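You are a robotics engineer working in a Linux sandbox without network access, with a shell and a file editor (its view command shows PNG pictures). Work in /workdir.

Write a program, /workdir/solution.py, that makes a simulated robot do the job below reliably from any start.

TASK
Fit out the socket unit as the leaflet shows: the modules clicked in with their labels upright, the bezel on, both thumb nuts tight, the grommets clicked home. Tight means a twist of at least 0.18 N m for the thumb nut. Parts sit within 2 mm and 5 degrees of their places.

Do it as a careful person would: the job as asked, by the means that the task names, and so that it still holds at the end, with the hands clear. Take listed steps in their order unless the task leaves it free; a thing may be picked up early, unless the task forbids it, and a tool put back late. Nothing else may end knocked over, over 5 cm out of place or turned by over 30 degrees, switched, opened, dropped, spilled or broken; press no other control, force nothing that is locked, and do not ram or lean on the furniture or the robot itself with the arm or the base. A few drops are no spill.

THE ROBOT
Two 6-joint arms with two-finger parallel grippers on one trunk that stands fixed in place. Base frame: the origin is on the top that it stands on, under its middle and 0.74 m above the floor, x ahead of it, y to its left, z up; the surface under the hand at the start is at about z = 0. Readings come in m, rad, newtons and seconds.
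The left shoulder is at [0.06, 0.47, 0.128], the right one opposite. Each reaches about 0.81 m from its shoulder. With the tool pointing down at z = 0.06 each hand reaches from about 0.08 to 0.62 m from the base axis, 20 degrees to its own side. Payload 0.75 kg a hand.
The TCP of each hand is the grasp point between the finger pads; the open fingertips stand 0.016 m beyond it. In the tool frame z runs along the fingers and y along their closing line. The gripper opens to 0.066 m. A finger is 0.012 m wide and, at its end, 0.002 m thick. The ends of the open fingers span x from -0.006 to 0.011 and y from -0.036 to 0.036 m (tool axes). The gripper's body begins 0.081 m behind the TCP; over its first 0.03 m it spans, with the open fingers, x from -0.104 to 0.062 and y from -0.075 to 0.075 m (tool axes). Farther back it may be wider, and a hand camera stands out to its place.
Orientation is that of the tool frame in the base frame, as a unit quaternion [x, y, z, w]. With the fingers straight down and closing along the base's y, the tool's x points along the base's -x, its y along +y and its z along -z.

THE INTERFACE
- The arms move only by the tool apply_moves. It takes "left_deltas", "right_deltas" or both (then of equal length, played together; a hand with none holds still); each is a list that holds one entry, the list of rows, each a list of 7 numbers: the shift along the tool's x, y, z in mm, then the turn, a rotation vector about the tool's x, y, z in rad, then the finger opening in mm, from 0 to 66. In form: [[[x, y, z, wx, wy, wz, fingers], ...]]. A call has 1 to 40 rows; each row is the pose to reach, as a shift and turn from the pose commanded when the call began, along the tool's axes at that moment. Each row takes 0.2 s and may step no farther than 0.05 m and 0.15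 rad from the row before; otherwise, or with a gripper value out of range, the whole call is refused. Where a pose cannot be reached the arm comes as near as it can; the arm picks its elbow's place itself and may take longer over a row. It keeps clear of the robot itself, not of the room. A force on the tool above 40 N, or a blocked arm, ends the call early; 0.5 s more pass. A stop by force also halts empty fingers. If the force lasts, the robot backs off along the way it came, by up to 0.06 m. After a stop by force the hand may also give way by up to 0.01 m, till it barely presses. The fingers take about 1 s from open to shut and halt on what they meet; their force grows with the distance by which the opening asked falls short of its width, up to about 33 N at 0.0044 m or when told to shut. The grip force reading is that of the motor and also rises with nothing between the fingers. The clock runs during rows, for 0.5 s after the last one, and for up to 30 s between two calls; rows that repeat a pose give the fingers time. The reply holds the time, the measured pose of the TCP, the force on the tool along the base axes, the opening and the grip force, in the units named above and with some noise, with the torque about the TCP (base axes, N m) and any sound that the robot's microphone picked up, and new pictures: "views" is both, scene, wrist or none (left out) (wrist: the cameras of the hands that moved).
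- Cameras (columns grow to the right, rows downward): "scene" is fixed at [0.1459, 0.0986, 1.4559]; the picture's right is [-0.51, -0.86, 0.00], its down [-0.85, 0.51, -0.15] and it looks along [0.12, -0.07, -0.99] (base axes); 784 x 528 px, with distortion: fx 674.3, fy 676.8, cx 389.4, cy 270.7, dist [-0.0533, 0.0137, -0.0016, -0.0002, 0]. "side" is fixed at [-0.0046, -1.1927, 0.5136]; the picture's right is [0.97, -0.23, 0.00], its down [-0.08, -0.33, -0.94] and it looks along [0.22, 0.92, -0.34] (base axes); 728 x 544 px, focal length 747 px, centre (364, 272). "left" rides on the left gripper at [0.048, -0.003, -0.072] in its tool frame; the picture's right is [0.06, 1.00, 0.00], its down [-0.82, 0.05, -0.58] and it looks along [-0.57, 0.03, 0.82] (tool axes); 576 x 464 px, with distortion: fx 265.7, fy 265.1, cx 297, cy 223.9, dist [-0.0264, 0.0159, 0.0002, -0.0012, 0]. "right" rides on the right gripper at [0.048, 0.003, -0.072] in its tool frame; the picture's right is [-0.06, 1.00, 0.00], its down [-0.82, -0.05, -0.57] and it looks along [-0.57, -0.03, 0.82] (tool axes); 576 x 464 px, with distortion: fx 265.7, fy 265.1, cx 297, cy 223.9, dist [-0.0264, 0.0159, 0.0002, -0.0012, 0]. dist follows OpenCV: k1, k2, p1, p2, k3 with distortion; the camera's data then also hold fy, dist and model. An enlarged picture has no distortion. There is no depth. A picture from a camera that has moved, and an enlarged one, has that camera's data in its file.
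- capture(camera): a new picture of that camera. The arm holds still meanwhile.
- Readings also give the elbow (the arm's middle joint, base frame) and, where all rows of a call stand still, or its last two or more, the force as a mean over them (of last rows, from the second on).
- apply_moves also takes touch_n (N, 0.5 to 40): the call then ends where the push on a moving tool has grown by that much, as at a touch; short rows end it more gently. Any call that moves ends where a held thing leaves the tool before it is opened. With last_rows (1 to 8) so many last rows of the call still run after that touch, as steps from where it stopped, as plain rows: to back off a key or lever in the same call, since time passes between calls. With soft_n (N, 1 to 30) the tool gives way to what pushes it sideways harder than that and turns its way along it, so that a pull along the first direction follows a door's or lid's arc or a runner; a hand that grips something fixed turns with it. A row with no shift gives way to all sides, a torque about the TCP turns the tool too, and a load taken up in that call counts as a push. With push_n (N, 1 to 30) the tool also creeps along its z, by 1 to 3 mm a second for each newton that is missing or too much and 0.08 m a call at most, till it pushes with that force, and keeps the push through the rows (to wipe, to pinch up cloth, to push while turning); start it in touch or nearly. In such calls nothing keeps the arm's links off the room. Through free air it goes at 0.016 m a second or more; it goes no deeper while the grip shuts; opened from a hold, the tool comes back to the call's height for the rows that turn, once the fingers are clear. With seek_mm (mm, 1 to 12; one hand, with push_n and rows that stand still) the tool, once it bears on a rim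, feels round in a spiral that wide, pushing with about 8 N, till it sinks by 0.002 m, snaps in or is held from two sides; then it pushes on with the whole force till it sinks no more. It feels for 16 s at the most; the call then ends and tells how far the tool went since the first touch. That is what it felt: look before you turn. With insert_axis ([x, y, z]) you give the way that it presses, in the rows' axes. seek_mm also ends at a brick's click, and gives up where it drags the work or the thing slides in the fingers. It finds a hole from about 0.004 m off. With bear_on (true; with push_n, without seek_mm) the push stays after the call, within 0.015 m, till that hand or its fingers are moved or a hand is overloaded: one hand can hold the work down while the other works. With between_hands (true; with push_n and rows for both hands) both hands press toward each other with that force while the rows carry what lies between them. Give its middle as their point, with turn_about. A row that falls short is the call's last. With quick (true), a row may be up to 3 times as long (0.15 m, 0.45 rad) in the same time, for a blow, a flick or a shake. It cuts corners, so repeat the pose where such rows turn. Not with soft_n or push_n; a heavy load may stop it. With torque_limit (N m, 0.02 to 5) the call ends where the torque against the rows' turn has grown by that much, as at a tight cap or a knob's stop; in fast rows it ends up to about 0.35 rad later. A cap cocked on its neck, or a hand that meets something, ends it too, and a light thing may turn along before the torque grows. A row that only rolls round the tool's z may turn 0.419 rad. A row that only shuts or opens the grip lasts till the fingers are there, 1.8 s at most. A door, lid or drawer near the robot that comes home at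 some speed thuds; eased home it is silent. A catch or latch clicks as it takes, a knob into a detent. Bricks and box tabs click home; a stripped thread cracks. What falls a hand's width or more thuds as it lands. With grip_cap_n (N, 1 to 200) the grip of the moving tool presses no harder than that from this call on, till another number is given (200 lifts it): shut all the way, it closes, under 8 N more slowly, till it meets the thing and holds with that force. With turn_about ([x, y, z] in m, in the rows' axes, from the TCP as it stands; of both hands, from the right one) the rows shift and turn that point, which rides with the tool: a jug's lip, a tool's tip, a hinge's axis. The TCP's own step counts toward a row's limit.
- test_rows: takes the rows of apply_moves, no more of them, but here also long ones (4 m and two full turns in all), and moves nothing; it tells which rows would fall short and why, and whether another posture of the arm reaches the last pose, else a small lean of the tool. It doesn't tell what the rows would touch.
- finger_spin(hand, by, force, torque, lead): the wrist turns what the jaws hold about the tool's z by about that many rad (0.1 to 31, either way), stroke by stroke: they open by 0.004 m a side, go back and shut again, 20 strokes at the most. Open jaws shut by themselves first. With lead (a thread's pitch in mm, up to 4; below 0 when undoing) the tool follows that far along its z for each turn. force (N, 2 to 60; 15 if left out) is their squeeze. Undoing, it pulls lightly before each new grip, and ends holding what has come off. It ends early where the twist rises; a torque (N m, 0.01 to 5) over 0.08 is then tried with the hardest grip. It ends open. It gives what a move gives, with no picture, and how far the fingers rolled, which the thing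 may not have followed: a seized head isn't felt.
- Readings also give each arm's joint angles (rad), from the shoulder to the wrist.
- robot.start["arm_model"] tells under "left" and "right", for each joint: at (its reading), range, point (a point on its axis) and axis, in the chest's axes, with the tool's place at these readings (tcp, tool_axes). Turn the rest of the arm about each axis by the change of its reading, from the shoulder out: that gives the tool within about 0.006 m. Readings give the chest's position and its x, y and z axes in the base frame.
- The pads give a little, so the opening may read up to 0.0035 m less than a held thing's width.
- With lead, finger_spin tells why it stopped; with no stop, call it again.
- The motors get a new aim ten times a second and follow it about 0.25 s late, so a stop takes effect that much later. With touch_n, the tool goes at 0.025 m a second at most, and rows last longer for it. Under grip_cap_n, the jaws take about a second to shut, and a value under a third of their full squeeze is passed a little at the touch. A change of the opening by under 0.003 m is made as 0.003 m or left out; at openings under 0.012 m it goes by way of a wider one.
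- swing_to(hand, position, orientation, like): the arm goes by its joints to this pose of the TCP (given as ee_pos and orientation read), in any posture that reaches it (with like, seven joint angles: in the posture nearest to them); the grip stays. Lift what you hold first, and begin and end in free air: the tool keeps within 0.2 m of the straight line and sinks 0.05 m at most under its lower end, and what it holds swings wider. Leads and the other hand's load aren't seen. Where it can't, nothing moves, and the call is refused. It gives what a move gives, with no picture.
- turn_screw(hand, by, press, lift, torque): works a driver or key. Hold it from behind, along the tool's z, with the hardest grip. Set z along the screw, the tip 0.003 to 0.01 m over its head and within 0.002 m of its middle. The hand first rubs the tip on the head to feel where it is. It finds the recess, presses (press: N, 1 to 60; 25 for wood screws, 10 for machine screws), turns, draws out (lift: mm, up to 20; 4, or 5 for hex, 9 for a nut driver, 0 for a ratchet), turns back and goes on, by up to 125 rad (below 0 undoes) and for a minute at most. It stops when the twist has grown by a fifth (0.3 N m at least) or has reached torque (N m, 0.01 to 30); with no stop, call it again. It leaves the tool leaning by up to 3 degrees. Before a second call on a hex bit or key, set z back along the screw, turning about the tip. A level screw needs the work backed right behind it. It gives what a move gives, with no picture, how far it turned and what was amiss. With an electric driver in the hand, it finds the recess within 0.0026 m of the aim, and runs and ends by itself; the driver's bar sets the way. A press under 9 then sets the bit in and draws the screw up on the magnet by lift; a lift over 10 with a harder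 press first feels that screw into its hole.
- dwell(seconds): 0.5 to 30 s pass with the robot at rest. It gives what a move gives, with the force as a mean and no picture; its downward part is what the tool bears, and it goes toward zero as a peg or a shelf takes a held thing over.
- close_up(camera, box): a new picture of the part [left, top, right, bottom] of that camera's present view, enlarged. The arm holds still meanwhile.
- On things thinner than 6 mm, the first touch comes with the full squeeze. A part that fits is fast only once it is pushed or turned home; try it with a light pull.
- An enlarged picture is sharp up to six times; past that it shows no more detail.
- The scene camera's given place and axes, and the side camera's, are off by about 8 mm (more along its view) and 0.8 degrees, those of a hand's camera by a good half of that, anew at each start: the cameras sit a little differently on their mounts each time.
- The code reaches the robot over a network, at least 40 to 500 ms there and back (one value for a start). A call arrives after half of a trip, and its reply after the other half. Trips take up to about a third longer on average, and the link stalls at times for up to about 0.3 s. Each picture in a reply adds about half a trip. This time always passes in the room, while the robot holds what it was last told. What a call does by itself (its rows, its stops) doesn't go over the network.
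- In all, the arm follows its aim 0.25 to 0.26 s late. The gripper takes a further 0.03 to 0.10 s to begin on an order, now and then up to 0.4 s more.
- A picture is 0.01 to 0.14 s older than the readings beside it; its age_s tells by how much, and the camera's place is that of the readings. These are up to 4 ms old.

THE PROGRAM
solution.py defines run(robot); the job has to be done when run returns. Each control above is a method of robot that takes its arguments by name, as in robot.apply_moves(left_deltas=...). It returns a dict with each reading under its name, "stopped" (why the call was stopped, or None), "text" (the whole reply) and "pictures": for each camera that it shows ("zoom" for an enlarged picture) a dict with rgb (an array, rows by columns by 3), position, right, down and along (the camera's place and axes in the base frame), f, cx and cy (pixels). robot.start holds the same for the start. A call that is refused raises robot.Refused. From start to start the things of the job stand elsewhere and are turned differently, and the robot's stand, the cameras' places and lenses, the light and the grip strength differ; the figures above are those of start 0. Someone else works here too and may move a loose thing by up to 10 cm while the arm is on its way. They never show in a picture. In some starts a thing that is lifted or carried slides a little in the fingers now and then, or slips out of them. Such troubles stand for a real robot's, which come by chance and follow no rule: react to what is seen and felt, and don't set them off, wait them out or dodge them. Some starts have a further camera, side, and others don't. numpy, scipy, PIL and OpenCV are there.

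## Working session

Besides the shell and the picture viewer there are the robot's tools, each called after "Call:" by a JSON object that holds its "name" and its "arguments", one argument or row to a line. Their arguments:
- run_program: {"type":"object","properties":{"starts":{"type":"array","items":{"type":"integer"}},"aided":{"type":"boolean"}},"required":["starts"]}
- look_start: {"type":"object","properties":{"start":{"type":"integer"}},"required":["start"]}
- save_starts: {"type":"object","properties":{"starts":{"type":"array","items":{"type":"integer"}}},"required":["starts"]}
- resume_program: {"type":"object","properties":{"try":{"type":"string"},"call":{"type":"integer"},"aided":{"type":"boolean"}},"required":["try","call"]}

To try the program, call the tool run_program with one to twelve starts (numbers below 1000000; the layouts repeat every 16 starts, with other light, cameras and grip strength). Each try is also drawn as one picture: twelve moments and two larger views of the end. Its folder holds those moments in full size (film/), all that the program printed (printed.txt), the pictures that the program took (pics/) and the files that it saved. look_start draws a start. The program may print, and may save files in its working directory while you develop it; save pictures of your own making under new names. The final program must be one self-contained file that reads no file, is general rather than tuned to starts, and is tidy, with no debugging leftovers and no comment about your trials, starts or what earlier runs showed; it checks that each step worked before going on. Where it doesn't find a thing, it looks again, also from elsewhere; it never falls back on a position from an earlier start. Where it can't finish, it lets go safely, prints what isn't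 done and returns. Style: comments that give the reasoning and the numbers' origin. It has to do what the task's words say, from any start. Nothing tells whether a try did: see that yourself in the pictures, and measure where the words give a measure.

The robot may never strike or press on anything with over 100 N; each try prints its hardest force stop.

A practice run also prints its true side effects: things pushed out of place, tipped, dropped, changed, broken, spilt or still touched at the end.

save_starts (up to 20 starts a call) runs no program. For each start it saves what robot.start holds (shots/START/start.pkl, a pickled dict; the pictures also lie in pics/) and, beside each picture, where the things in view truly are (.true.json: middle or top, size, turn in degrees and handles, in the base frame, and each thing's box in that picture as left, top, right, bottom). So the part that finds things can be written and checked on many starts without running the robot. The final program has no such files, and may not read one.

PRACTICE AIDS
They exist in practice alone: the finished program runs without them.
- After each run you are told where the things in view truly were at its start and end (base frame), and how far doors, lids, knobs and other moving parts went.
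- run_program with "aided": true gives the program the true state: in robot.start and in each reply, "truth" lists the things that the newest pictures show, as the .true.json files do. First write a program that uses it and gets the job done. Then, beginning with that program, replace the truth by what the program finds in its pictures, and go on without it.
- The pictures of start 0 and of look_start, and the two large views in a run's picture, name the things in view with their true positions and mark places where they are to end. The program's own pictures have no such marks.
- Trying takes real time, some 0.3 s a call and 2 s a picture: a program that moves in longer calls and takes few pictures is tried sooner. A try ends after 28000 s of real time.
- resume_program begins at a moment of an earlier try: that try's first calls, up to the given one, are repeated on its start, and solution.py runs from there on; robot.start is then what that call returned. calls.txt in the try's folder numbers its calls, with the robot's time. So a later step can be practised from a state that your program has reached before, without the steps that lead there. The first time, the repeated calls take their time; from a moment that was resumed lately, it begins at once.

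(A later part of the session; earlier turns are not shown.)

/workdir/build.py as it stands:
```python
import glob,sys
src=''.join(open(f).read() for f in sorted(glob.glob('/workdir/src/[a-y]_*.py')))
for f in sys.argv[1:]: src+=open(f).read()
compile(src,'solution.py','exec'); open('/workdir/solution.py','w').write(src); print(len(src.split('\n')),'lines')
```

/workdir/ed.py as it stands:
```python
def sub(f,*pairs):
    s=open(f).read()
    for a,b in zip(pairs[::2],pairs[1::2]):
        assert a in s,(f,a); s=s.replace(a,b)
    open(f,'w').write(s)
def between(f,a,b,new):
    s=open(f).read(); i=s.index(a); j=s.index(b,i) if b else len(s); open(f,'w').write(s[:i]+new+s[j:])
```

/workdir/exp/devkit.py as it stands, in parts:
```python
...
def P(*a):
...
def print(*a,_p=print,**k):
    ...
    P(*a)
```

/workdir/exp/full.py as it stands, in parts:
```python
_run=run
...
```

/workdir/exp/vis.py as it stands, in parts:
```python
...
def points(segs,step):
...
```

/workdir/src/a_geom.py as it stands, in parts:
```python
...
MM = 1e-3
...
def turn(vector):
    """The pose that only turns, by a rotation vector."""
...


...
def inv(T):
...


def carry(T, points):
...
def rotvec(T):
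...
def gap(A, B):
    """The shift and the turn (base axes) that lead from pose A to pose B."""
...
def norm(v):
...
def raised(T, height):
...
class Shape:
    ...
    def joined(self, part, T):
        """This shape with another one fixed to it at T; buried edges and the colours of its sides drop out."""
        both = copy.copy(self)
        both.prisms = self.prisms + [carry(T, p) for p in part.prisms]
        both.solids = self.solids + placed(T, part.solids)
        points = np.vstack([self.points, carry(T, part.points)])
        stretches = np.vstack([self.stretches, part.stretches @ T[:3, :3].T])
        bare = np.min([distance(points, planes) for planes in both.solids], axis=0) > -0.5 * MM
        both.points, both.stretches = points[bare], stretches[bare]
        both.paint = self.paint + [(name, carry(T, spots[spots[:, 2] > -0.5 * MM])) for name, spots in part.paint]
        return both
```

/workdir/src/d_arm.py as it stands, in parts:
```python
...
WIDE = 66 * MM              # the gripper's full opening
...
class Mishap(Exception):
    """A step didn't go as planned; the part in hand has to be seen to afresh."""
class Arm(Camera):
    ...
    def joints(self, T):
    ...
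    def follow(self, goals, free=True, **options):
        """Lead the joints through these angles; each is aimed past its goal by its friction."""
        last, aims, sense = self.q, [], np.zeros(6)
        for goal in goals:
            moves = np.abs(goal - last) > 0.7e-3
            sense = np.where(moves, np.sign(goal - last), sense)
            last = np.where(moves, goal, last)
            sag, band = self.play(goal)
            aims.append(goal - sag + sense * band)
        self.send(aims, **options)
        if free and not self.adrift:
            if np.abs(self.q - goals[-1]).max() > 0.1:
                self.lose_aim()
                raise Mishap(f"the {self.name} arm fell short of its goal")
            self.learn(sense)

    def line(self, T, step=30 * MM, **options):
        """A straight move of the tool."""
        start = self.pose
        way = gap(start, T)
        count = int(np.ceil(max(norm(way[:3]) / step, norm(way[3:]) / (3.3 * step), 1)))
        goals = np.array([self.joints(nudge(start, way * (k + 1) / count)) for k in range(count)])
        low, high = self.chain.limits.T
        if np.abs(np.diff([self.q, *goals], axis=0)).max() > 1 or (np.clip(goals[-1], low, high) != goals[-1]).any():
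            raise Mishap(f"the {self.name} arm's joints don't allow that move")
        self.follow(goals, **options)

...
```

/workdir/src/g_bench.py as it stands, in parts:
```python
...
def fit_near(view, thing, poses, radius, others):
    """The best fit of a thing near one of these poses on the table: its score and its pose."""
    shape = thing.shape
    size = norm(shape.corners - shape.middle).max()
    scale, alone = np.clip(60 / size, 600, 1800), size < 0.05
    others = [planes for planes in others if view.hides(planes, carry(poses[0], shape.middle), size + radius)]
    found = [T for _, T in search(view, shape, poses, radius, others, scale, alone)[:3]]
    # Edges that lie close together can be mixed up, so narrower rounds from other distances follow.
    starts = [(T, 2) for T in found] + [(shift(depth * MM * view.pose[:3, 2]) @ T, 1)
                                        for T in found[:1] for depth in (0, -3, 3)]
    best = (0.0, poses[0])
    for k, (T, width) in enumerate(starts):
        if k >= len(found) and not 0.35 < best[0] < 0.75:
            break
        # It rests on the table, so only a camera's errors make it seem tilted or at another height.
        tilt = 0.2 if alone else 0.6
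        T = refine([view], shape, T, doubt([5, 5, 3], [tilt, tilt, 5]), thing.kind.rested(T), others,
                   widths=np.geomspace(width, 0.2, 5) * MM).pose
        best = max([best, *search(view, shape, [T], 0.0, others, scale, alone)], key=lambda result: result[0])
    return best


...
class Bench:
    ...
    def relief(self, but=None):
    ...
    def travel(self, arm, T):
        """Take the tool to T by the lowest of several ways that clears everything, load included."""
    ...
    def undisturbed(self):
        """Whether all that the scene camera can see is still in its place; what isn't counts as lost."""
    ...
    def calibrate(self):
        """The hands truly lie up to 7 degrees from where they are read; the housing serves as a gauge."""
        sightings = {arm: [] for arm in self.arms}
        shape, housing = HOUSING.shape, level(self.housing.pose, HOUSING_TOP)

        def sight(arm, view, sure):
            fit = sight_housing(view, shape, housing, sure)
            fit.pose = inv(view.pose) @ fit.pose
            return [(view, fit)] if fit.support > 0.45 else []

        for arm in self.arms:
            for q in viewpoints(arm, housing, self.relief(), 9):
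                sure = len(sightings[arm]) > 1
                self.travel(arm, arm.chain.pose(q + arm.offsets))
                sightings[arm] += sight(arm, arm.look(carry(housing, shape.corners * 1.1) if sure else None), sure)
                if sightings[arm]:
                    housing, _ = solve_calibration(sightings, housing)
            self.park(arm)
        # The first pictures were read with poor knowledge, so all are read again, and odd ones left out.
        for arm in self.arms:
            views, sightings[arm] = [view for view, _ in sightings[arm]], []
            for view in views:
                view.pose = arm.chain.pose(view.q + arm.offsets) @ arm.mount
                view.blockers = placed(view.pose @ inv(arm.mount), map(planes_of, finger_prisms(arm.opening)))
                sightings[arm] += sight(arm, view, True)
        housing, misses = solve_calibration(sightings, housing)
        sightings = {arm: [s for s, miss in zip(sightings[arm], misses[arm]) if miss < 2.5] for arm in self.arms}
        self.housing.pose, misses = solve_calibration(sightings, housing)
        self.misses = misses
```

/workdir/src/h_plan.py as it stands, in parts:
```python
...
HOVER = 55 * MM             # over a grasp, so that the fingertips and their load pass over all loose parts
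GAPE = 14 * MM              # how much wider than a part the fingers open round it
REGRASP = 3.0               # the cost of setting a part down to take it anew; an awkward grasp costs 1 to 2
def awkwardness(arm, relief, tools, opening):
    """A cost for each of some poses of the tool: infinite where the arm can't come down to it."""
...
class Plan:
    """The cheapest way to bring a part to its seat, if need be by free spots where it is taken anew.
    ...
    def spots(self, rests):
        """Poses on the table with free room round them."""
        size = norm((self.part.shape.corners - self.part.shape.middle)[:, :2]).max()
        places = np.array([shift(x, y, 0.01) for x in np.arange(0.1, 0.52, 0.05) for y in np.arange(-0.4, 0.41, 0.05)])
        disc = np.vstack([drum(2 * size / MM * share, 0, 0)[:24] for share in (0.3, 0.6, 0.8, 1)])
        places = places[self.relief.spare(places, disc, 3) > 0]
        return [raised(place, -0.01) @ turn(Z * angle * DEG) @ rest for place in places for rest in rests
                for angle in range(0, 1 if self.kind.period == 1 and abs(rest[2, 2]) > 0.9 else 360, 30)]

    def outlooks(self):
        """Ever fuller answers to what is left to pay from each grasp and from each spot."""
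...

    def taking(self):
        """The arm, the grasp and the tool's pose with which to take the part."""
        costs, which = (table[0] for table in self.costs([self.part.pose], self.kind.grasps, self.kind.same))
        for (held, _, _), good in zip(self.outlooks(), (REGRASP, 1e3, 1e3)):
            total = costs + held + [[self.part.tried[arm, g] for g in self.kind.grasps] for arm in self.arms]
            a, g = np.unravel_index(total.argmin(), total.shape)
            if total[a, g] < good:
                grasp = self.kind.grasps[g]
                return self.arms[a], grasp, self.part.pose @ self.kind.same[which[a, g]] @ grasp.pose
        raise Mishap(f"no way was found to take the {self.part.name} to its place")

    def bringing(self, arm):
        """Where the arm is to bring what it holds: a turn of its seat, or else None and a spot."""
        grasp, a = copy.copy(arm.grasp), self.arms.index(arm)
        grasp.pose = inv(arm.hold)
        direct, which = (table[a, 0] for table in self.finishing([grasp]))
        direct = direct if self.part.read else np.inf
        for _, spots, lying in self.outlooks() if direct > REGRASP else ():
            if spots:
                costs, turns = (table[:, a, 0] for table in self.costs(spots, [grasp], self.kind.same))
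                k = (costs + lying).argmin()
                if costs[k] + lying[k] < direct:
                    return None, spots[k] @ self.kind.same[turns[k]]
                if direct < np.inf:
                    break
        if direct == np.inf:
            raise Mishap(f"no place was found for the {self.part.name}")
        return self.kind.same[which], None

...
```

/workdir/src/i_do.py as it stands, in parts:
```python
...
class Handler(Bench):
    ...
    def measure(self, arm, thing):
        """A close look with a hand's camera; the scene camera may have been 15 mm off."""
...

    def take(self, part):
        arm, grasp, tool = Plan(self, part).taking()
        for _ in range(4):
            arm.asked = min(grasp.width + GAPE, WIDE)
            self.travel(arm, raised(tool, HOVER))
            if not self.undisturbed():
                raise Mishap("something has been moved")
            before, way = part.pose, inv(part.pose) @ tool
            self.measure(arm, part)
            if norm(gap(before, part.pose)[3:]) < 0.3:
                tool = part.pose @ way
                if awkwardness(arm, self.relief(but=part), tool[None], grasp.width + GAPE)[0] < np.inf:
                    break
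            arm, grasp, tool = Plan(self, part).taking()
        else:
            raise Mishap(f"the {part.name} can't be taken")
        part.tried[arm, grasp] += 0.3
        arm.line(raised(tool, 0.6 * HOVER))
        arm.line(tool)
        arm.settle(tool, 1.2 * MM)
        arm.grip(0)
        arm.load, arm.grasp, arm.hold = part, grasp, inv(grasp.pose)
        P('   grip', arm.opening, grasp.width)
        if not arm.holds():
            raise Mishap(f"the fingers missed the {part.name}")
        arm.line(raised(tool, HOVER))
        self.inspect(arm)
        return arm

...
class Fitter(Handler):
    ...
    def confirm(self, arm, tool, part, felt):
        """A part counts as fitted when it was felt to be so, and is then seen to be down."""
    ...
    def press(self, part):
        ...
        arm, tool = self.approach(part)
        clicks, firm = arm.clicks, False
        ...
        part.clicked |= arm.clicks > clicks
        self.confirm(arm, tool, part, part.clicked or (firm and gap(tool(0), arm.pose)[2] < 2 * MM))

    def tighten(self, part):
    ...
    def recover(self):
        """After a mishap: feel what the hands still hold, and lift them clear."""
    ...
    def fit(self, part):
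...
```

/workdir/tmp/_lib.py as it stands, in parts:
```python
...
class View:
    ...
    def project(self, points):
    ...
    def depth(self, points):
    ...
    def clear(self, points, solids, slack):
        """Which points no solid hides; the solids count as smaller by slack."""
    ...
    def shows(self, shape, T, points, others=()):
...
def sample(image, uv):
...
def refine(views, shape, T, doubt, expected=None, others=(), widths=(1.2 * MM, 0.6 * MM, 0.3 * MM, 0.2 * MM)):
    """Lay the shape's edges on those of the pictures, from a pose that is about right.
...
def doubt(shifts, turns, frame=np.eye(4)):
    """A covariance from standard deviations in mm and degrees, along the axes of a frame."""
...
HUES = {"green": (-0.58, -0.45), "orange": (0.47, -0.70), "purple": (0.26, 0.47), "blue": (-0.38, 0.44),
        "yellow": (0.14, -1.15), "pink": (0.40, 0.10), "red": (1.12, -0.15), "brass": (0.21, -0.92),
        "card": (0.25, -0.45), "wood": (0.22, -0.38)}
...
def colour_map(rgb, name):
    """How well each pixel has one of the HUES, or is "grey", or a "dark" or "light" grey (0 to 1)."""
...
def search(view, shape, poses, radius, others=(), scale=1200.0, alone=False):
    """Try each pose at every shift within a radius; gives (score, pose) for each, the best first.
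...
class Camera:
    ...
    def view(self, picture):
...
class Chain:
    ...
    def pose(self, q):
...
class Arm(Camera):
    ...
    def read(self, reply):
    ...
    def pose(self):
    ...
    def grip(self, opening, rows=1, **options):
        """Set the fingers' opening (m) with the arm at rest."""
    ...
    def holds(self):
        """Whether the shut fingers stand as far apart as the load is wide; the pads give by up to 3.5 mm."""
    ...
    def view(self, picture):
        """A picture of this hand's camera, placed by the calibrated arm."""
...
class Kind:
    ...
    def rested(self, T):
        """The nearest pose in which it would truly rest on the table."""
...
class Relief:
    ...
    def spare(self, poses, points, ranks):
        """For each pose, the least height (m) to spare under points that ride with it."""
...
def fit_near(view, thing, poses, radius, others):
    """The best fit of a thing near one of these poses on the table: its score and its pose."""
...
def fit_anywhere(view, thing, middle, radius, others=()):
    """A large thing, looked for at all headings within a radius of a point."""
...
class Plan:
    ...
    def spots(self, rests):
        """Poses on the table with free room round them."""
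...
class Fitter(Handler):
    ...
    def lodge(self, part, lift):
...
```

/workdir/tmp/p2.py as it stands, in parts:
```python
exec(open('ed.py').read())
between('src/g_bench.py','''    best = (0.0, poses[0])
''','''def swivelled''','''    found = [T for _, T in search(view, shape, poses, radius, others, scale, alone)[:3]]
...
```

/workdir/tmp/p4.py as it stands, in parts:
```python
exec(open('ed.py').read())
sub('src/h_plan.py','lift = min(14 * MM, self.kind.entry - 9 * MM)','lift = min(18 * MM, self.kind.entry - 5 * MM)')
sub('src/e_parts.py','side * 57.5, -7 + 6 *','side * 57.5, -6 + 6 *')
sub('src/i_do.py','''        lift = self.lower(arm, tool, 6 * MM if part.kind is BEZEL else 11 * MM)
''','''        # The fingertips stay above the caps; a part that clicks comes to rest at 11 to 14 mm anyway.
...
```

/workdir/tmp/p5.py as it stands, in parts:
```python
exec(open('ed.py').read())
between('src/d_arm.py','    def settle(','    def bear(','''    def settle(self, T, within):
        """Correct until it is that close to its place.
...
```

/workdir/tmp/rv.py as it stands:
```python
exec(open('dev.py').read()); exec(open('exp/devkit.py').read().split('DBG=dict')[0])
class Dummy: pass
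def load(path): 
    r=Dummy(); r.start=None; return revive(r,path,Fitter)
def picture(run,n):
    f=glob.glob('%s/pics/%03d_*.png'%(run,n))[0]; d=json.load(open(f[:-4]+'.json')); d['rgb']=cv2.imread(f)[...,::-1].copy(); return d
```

```bash
cd /workdir && cat > tmp/as2.py <<'EOF'
exec(open('tmp/rv.py').read())
run='runs/029_start50'
b=load(run+'/state8.pkl'); b.lodge(b.parts[8],0.)
c=b.arms[0]; c.opening=0.028
v=c.view(picture(run,743)); s,T=fit_near(v,b.housing,[b.housing.pose],0.012,())
print(c.gains)
for name,p in b.housing.shape.paint:
    p=p[v.shows(b.housing.shape,T,p)]
    if len(p):
        col=sample(v.rgb,v.project(carry(T,p))[None])[0]; t=np.log(col+12.)
        print(name,len(p),colour_map(col,name).mean(),np.median(col,axis=0),np.median(t[:,[0,2]]-t[:,[1]],axis=0),HUES.get(name))
EOF
timeout 300 python tmp/as2.py
```

```text
[0.91 0.93 0.97]
grey 12 0.8941415846347809 [79.  84.5 83.5] [-0.05 -0.  ] None
dark 3 0.899832 [3. 4. 3.] [-0.06 -0.06] None
light 12 0.9783953 [185.  186.5 177.5] [-0.01 -0.05] None
dark 63 0.52395844 [52. 46. 46.] [-0.01 -0.02] None
red 16 0.8763768 [129.   37.   32.5] [ 1.05 -0.09] (1.12, -0.15)
green 36 0.19162934 [ 86.5 129.5  93. ] [-0.35 -0.3 ] (-0.58, -0.45)
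orange 36 0.41828337 [179. 117.  66.] [ 0.39 -0.48] (0.47, -0.7)
purple 36 0.5174733 [ 92.  74. 114.] [0.18 0.38] (0.26, 0.47)
blue 36 0.764894 [ 57.   86.  136.5] [-0.35  0.41] (-0.38, 0.44)
yellow 36 0.7704021 [167. 146.  42.] [ 0.13 -1.05] (0.14, -1.15)
pink 36 0.8946178 [165. 106. 122.] [0.4  0.12] (0.4, 0.1)
```

```bash
cd /workdir && cat > tmp/e.py <<'EOF'
exec(open('ed.py').read())
sub('src/a_geom.py','''"""This shape with another one fixed to it at T; buried edges and the colours of its sides drop out."""''','''"""This shape with another one fixed to it at T, which adds its edges but for the buried ones."""''',
'''        both.paint = self.paint + [(name, carry(T, spots[spots[:, 2] > -0.5 * MM])) for name, spots in part.paint]
''','')
EOF
python tmp/e.py; timeout 300 python tmp/as1.py; ls runs/028_start16/*.pkl runs/027_start16/*.pkl; ls runs/028_start16/pics/*scene.png runs/027_start16/pics/*scene.png;  ls runs/028_start16/pics/*left.png runs/028_start16/pics/*right.png; grep -n "==" runs/028_start16/printed.txt
```

```text
743 left 0.8001914946831159
746 left 0.813037262860919
752 left 0.8068996138288906
755 left 0.7886867235836938
761 left 0.8115355530696187
764 left 0.8144659748017682
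770 left 0.7960707204688672
593 0.7497692947319091 0.7530567396792923 [-0.02 -0.    0.09 -0.22 -0.11  0.13] 7.009371519088745
648 0.7593824286003374 0.7595890028276648 [-0.02  0.    0.07 -0.05  0.03 -0.03] 6.318528652191162
669 0.744803174403475 0.7465818511761155 [ 0.04  0.01 -0.16  0.28  0.07 -0.13] 7.622868537902832
673 0.7635499132717753 0.7684823824061756 [-0.02 -0.    0.09 -0.01  0.08 -0.09] 6.318557024002075
runs/027_start16/log.pkl
runs/028_start16/log.pkl
runs/028_start16/pics/1076_scene.png
runs/028_start16/pics/1117_scene.png
runs/028_start16/pics/876_scene.png
runs/028_start16/pics/968_scene.png
runs/028_start16/pics/1068_left.png
runs/028_start16/pics/1086_right.png
runs/028_start16/pics/1102_right.png
runs/028_start16/pics/1111_right.png
runs/028_start16/pics/1127_left.png
runs/028_start16/pics/1139_left.png
runs/028_start16/pics/1149_left.png
runs/028_start16/pics/1152_left.png
runs/028_start16/pics/1165_left.png
runs/028_start16/pics/1168_left.png
runs/028_start16/pics/1178_left.png
runs/028_start16/pics/1181_left.png
runs/028_start16/pics/1195_left.png
runs/028_start16/pics/1198_left.png
runs/028_start16/pics/1209_left.png
runs/028_start16/pics/1212_left.png
runs/028_start16/pics/1227_left.png
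runs/028_start16/pics/1244_left.png
runs/028_start16/pics/1255_left.png
runs/028_start16/pics/869_right.png
runs/028_start16/pics/872_right.png
runs/028_start16/pics/884_right.png
runs/028_start16/pics/898_right.png
runs/028_start16/pics/963_right.png
runs/028_start16/pics/978_right.png
runs/028_start16/pics/998_left.pngls: cannot access 'runs/027_start16/pics/*scene.png': No such file or directory
```

```bash
cd /workdir && cat > tmp/as3.py <<'EOF'
exec(open('tmp/rv.py').read())
run='runs/028_start16'
b=load('runs/018_start16/state.pkl')
for n,k in((876,10),(968,11),(1076,12),(1117,13)):
    for p in b.parts[:k]: b.lodge(p,0.)
    v=b.scene.view(picture(run,n)); s,T=fit_near(v,b.housing,[b.housing.pose],0.012,()); t=time.time(); s2,T2=fit_anywhere(v,b.housing,(0.28,0),0.38); print(n,s,s2,gap(b.housing.pose,T)*1000,gap(T,T2)*1000,time.time()-t)
    print('  flipped',fit_near(v,b.housing,[b.housing.pose@turn(Z*np.pi)],0.012,())[0])
EOF
timeout 300 python tmp/as3.py
```

```text
876 0.6556904911994934 0.6556904911994934 [-0.22 -0.34  1.88  4.15 -1.85  3.02] [ 0.   -0.   -0.   -0.19 -0.03  0.04] 10.128020286560059
  flipped 0.5610625743865967
968 0.6505672335624695 0.6508694291114807 [-0.07 -0.68  1.25  3.42 -0.52  0.07] [-0.01  0.01  0.05  0.42  0.16 -0.07] 13.233111143112183
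  flipped 0.5736525654792786
1076 0.5388537645339966 0.5389469265937805 [-0.03 -0.48 -0.26  2.73  3.51 -2.03] [-0.02 -0.    0.09  0.03  0.15 -0.06] 12.931324005126953
  flipped 0.46856266260147095
1117 0.6600186228752136 0.6601366996765137 [-0.01 -0.45  0.6   4.45 -0.07 -2.63] [ 0.02 -0.01 -0.05 -0.37 -0.25  0.22] 13.432819128036499
  flipped 0.5799453854560852
```

```bash
cd /workdir && cat > tmp/e.py <<'EOF'
exec(open('ed.py').read())
sub('src/a_geom.py','''"""This shape with another one fixed to it at T, which adds its edges but for the buried ones."""''','''"""This shape with another one fixed to it at T; of that, the bare edges and the top's colours count."""''',
'''        both.points, both.stretches = points[bare], stretches[bare]
''','''        both.points, both.stretches = points[bare], stretches[bare]
        both.paint = self.paint + [(name, carry(T, spots)) for name, spots in part.paint if not spots[:, 2].any()]
''')
sub('src/d_arm.py','''            if np.abs(self.q - goals[-1]).max() > 0.1:
''','''            # Sag and friction explain up to 0.02 rad. Near its own body the robot silently cuts a move short.
            if np.abs(self.q - goals[-1]).max() > 0.02: P('   MISS', self.q - goals[-1])
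            if np.abs(self.q - goals[-1]).max() > 0.03:
''','''    def line(self, T, step''','''    def allows(self, T, opening):
        """Whether the robot lets the tool go to T; it keeps the hand some 30 mm from the arm's own base."""
        if norm((T[:3, 3] - self.chain.shoulder)[:2]) > 0.27:
            return True
        rows, spin = [], np.zeros(3)
        for step in inv(self.chain.pose(self.aim)) @ self.chain.pose(np.linspace(self.aim, self.joints(T), 20)):
            vector = rotvec(step)       # past half a turn, the long way round keeps the rows in step
            spin = min(vector, vector * (1 - 2 * np.pi / (norm(vector) + 1e-9)), key=lambda v: norm(v - spin))
            rows.append([float(v) for v in (*step[:3, 3] / MM, *spin, min(opening, WIDE) / MM)])
        short = re.search(r"fall short: row ([\\d, ]+)", self.robot.test_rows(**{self.name + "_deltas": [rows]})["text"])
        return not short or str(len(rows)) not in short.group(1)

    def line(self, T, step''')
sub('src/g_bench.py','''        tilt = 0.2 if alone else 0.6
        T = refine([view], shape, T, doubt([5, 5, 3], [tilt, tilt, 5]), thing.kind.rested(T), others,
''','''        # From afar, the size of a small thing tells next to nothing about its height.
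        tilt, rise = 0.2 if alone else 0.6, 0.2 if alone and view.depth(T[:3, 3]) > 0.6 else 3
        T = refine([view], shape, T, doubt([5, 5, rise], [tilt, tilt, 5]), thing.kind.rested(T), others,
''','''                self.travel(arm, arm.chain.pose(q + arm.offsets))
''','''                with contextlib.suppress(Mishap):       # a picture from near there does as well
                    self.travel(arm, arm.chain.pose(q + arm.offsets))
''')
between('src/h_plan.py','    def taking(self):','    def bringing','''    def taking(self):
        """The arm, the grasp, and the tool's pose in the part's frame, with which to take the part."""
        pose, grasps = self.kind.rested(self.part.pose), self.kind.grasps
        costs, which = (table[0] for table in self.costs([pose], grasps, self.kind.same))
        for (held, _, _), good in zip(self.outlooks(), (REGRASP, 1e3, 1e3)):
            total = costs + held + [[self.part.tried[arm, grasp] for grasp in grasps] for arm in self.arms]
            for a, g in zip(*np.unravel_index(np.argsort(total, axis=None)[:40], total.shape)):
                way = self.kind.same[which[a, g]] @ grasps[g].pose
                if total[a, g] < good and self.arms[a].allows(raised(pose @ way, -3 * MM), grasps[g].width + GAPE):
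                    return self.arms[a], grasps[g], way
        raise Mishap(f"no way was found to take the {self.part.name} to its place")

''')
sub('src/h_plan.py','''        places = places[self.relief.spare(places, disc, 3) > 0]
''','''        bases = np.min([norm(places[:, :2, 3] - arm.chain.shoulder[:2]) for arm in self.arms], axis=0)
        places = places[(self.relief.spare(places, disc, 3) > 0) & (bases > 0.24)]
''')
between('src/i_do.py','    def take(self, part):','        arm.line(raised(tool, 0.6','''    def take(self, part):
        for _ in range(4):
            arm, grasp, way = Plan(self, part).taking()
            before, opening = part.pose, min(grasp.width + GAPE, WIDE)
            part.tried[arm, grasp] += 0.7
            arm.asked = opening
            self.travel(arm, raised(part.pose @ way, HOVER))
            if not self.undisturbed():
                part.tried.clear()
                raise Mishap("something has been moved")
            self.measure(arm, part)
            tool, ideal = part.pose @ way, part.kind.rested(part.pose) @ way
            if (norm(gap(before, part.pose)[3:]) < 0.3 and arm.allows(ideal, opening)
                    and awkwardness(arm, self.relief(but=part), ideal[None], opening)[0] < np.inf):
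                break
            part.tried[arm, grasp] -= 0.6
        else:
            raise Mishap(f"the {part.name} can't be taken")
''')
sub('src/i_do.py','''        self.confirm(arm, tool, part, part.clicked or (firm and gap(tool(0), arm.pose)[2] < 2 * MM))
''','''        height = gap(tool(0), arm.pose)[2]
        if part.clicked and height < 3 * MM:
            arm.line(tool(70 * MM))
            self.lodge(part, 0.0)
            part.fitted = True
        else:
            self.confirm(arm, tool, part, part.clicked or (firm and height < 2 * MM))
''')
EOF
python tmp/e.py; timeout 300 python tmp/as3.py; ls tmp/*.py | tr '\n' ' '; cat tmp/p1.py; ls shots | tr '\n' ' '; ls shots/14 shots/14/pics
```

```text
876 0.8123392462730408 0.8123669028282166 [-0.23 -0.34  1.92  4.16 -1.8   3.03] [ 0.    0.   -0.01 -0.22 -0.09  0.07] 7.961899757385254
  flipped 0.14360535144805908
968 0.8178838491439819 0.8182433843612671 [-0.07 -0.68  1.29  3.42 -0.46  0.07] [-0.03 -0.    0.11  0.23  0.26 -0.07] 11.113686084747314
  flipped 0.16648215055465698
1076 0.6401119232177734 0.6403112411499023 [-0.03 -0.48 -0.26  2.73  3.51 -2.03] [-0.02  0.04  0.48 -0.71 -0.17  2.24] 12.558011054992676
  flipped 0.1373022496700287
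1117 0.8124608993530273 0.8124765753746033 [-0.01 -0.45  0.6   4.45 -0.07 -2.63] [ 0.   -0.   -0.02 -0.14 -0.07  0.04] 10.141497611999512
  flipped 0.17748022079467773
tmp/_lib.py tmp/a1.py tmp/a2.py tmp/a3.py tmp/a4.py tmp/a5.py tmp/a6.py tmp/a7.py tmp/a8.py tmp/aim1.py tmp/as1.py tmp/as2.py tmp/as3.py tmp/b1.py tmp/b2.py tmp/b3.py tmp/b4.py tmp/b5.py tmp/b6.py tmp/b7.py tmp/b8.py tmp/b9.py tmp/c1.py tmp/c2.py tmp/c3.py tmp/d1.py tmp/d2.py tmp/d3.py tmp/d4.py tmp/d5.py tmp/e.py tmp/f1.py tmp/f2.py tmp/leaf.py tmp/p1.py tmp/p2.py tmp/p3.py tmp/p4.py tmp/p5.py tmp/rv.py tmp/s1.py tmp/sc1.py tmp/sc2.py tmp/sc3.py tmp/t1.py tmp/t2.py tmp/t3.py tmp/t4.py tmp/t5.py exec(open('tmp/rv.py').read())
for f,k in (('runs/029_start48/state9.pkl',10),('runs/029_start49/state2.pkl',3),('runs/029_start52/state3.pkl',4)):
    b=load(f); p=b.parts[k]; pl=Plan(b,p)
    print(f,p.name,p.middle(),p.pose[2,:3],'housing',b.housing.pose[:3,3])
    c,w=pl.costs([p.pose],p.kind.grasps,p.kind.same); c=c[0]
    for a in (0,1): print(' take',a,[(g.yaw,g.lean,g.flip,round(x,1)) for g,x in zip(p.kind.grasps,c[a]) if x<np.inf])
    h=pl.finishing(p.kind.grasps)[0]
    for a in (0,1): print(' fin',a,[(g.yaw,g.lean,g.flip,round(x,1)) for g,x in zip(p.kind.grasps,h[a]) if x<np.inf])
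    for held,spots,lying in pl.outlooks(): print('  outlook',len(spots),np.isfinite(lying).sum(),np.isfinite(held).sum(axis=1),np.isfinite(held+c).sum())
    print([(t.kind is LEAFLET,t.kind is CARTON,t.pose[:3,3].round(3),round(heading(t.pose)/DEG)) for t in b.scenery])
0 1 10 11 12 13 14 15 2 3 4 5 6 7 8 9 shots/14:
pics
start.pkl

shots/14/pics:
000_left.json
000_left.png
000_left.true.json
000_right.json
000_right.png
000_right.true.json
000_scene.json
000_scene.png
000_scene.true.json
000_side.json
000_side.png
000_side.true.json
```

```bash
cd /workdir && cat tmp/p2.py; echo ------; cat tmp/p5.py; python - <<'EOF'
import json
t=json.load(open('/workdir/shots/14/pics/000_scene.true.json'))
print(type(t), json.dumps(t)[:1500])
EOF
```

```text
exec(open('ed.py').read())
between('src/g_bench.py','''    best = (0.0, poses[0])
''','''def swivelled''','''    found = [T for _, T in search(view, shape, poses, radius, others, scale, alone)[:3]]
    # Edges that lie close together can be mixed up, so narrower rounds from other distances follow.
    starts = [(T, 2) for T in found] + [(shift(depth * MM * view.pose[:3, 2]) @ T, 1)
                                        for T in found[:1] for depth in (0, -3, 3)]
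    best = (0.0, poses[0])
    for k, (T, width) in enumerate(starts):
        if k >= len(found) and not 0.35 < best[0] < 0.75:
            break
        # It rests on the table, so only a camera's errors make it seem tilted or at another height.
        tilt = 0.2 if alone else 0.6
        T = refine([view], shape, T, doubt([5, 5, 3], [tilt, tilt, 5]), thing.kind.rested(T), others,
                   widths=np.geomspace(width, 0.2, 5) * MM).pose
        best = max([best, *search(view, shape, [T], 0.0, others, scale, alone)], key=lambda result: result[0])
    return best


''')
sub('src/g_bench.py','if not part.fitted and part not in held]','if part.lift is None and part not in held]')
sub('src/g_bench.py','''    def relief(self, but=None):''','''    def assembly(self, but=None):
        """The shape of the housing with all that has been put into it."""
        shape = HOUSING.shape
        for part in self.parts:
            if part.lift is not None and part is not but:
                shape = shape.joined(part.shape, raised(part.seat, part.lift))
        return shape

    def relief(self, but=None):''')
sub('src/e_parts.py','''        self.fitted = False
''','''        self.lift = None            # once it has been put into its place: how far it stands over its seat
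        self.fitted = False
''')
between('src/d_arm.py','    def miss(self, T):','    def swing','''    def miss(self, T):
        """How far the worst corner of the load or of the fingertips is off; height matters less."""
        points = carry(self.hold, self.load.shape.corners) if self.load else cube(Z * TIP, 0.012)
        return norm((carry(T, points) - carry(self.pose, points)) * (1, 1, 0.4)).max()

''')
sub('src/d_arm.py','Correct until the fingertips are that close to their place','Correct until it is that close to its place')
sub('src/d_arm.py','''    def frame(self):
        return View(self.first, self.pose @ self.mount)''','''    def holds(self):
        """Whether the shut fingers stand as far apart as the load is wide; the pads give by up to 3.5 mm."""
        return -5 * MM < self.opening - self.grasp.width < 2.5 * MM

    def frame(self):
        return View(self.first, self.pose @ self.mount)''')
------
exec(open('ed.py').read())
between('src/d_arm.py','    def settle(','    def bear(','''    def settle(self, T, within):
        """Correct until it is that close to its place.

        The joints step by 1.5 mrad, which is up to 0.8 mm for the large ones. So the last bit is
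        left to the wrist, whose short lever gives fine steps for a tilt too slight to matter.
        """
        for _ in range(6):
            if self.miss(T) < within:
                break
            goal = self.joints(T)
            if self.miss(T) < 2 * MM and abs(gap(self.pose, T)[2]) < 1.5 * MM:
                _, points, axes = self.chain.forward(self.q + self.offsets)
                corners = carry(self.pose, self.corners())
                levers = np.stack([(np.cross(axes[k], corners - points[k]) * (1, 1, 0.2)).ravel() for k in (3, 4, 5)])
                goal = self.q + np.r_[0, 0, 0, np.linalg.lstsq(levers.T, self.misses(T).ravel(), rcond=None)[0]]
            self.follow([goal])
        return self.miss(T)

''')
between('src/d_arm.py','    def miss(self, T):','    def swing','''    def corners(self):
        """The corners of the load, or else round the fingertips, in the tool frame."""
        return carry(self.hold, self.load.shape.corners) if self.load else cube(Z * TIP, 0.012)

    def misses(self, T):
        """How far each of them is from where it would be with the tool at T; height matters less."""
        return (carry(T, self.corners()) - carry(self.pose, self.corners())) * (1, 1, 0.2)

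    def miss(self, T):
        return norm(self.misses(T)).max()

''')
sub('exp/devkit.py',"|dict(load=a.load and a.load.name)","|dict(load=a.load and a.load.name,grasp=a.load and a.load.kind.grasps.index(a.grasp))")
sub('exp/devkit.py',"        if r: a.read(r)","        if a.load: a.grasp=a.load.kind.grasps[v.get('grasp') or 0]\n        if r: a.read(r)")
<class 'dict'> {"time_s": 0.0, "things": [{"name": "socket unit housing", "centre": [0.129, 0.07, 0.033], "size": [0.25, 0.124, 0.065], "yaw": -90.0, "tilt": 0, "foot_top_z": [0.0, 0.065], "box": [258, 211, 365, 335]}, {"name": "bezel", "centre": [0.336, -0.047, 0.019], "size": [0.26, 0.136, 0.009], "yaw": -92.0, "tilt": 0, "foot_top_z": [0.014, 0.023], "box": [361, 203, 473, 329]}, {"name": "mains socket module", "centre": [0.52, 0.244, 0.02], "size": [0.046, 0.045, 0.039], "yaw": -46.0, "tilt": 0, "foot_top_z": [0.0, 0.039], "box": [400, 114, 421, 141]}, {"name": "mains socket module", "centre": [0.255, 0.374, 0.02], "size": [0.046, 0.045, 0.039], "yaw": 8.0, "tilt": 0, "foot_top_z": [0.0, 0.039], "box": [276, 128, 304, 158]}, {"name": "switch module", "centre": [0.364, 0.201, 0.02], "size": [0.046, 0.045, 0.039], "yaw": -3.0, "tilt": 0, "foot_top_z": [0.0, 0.039], "box": [353, 158, 379, 189]}, {"name": "charging module", "centre": [0.131, -0.199, 0.011], "size": [0.022, 0.045, 0.039], "yaw": -126.0, "tilt": 87, "foot_top_z": [-0.002, 0.023], "box": [368, 363, 389, 383]}, {"name": "laptop module", "centre": [0.453, -0.187, 0.011], "size": [0.022, 0.045, 0.039], "yaw": -170.0, "tilt": 87, "foot_top_z": [-0.002, 0.023], "box": [480, 274, 507, 300]}, {"name": "video module", "centre": [0.435, 0.225, 0.011], "size": [0.022, 0.045, 0.039], "yaw": -162.0, "tilt": 87, "foot_top_z": [-0.002, 0.023], "box": [374, 140, 398, 165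]}, {"name": "network module", "centre": [0.35, -0.241, 0.011], "size": 
```

```bash
cd /workdir && cat > tmp/e.py <<'EOF'
exec(open('ed.py').read())
between('src/i_do.py','    def recover(self):','    def fit(self','''    def recover(self):
        """After a mishap: feel what the hands still hold, and lift them clear."""
        for arm in self.arms:
            with contextlib.suppress(Mishap, self.robot.Refused):
                if arm.load:
                    arm.grip(0)
                    if not arm.holds():
                        arm.load.pose, arm.load = None, None
                if not arm.load and arm.asked == 0:
                    arm.grip(arm.opening + GAPE, grip_cap_n=200)
            with contextlib.suppress(Mishap, self.robot.Refused):
                if arm.pose[2, 3] < 0.13:
                    arm.line(raised(arm.pose, 45 * MM))

''')
EOF
python tmp/e.py; python build.py exp/devkit.py exp/full.py
```

```text
2055 lines
```

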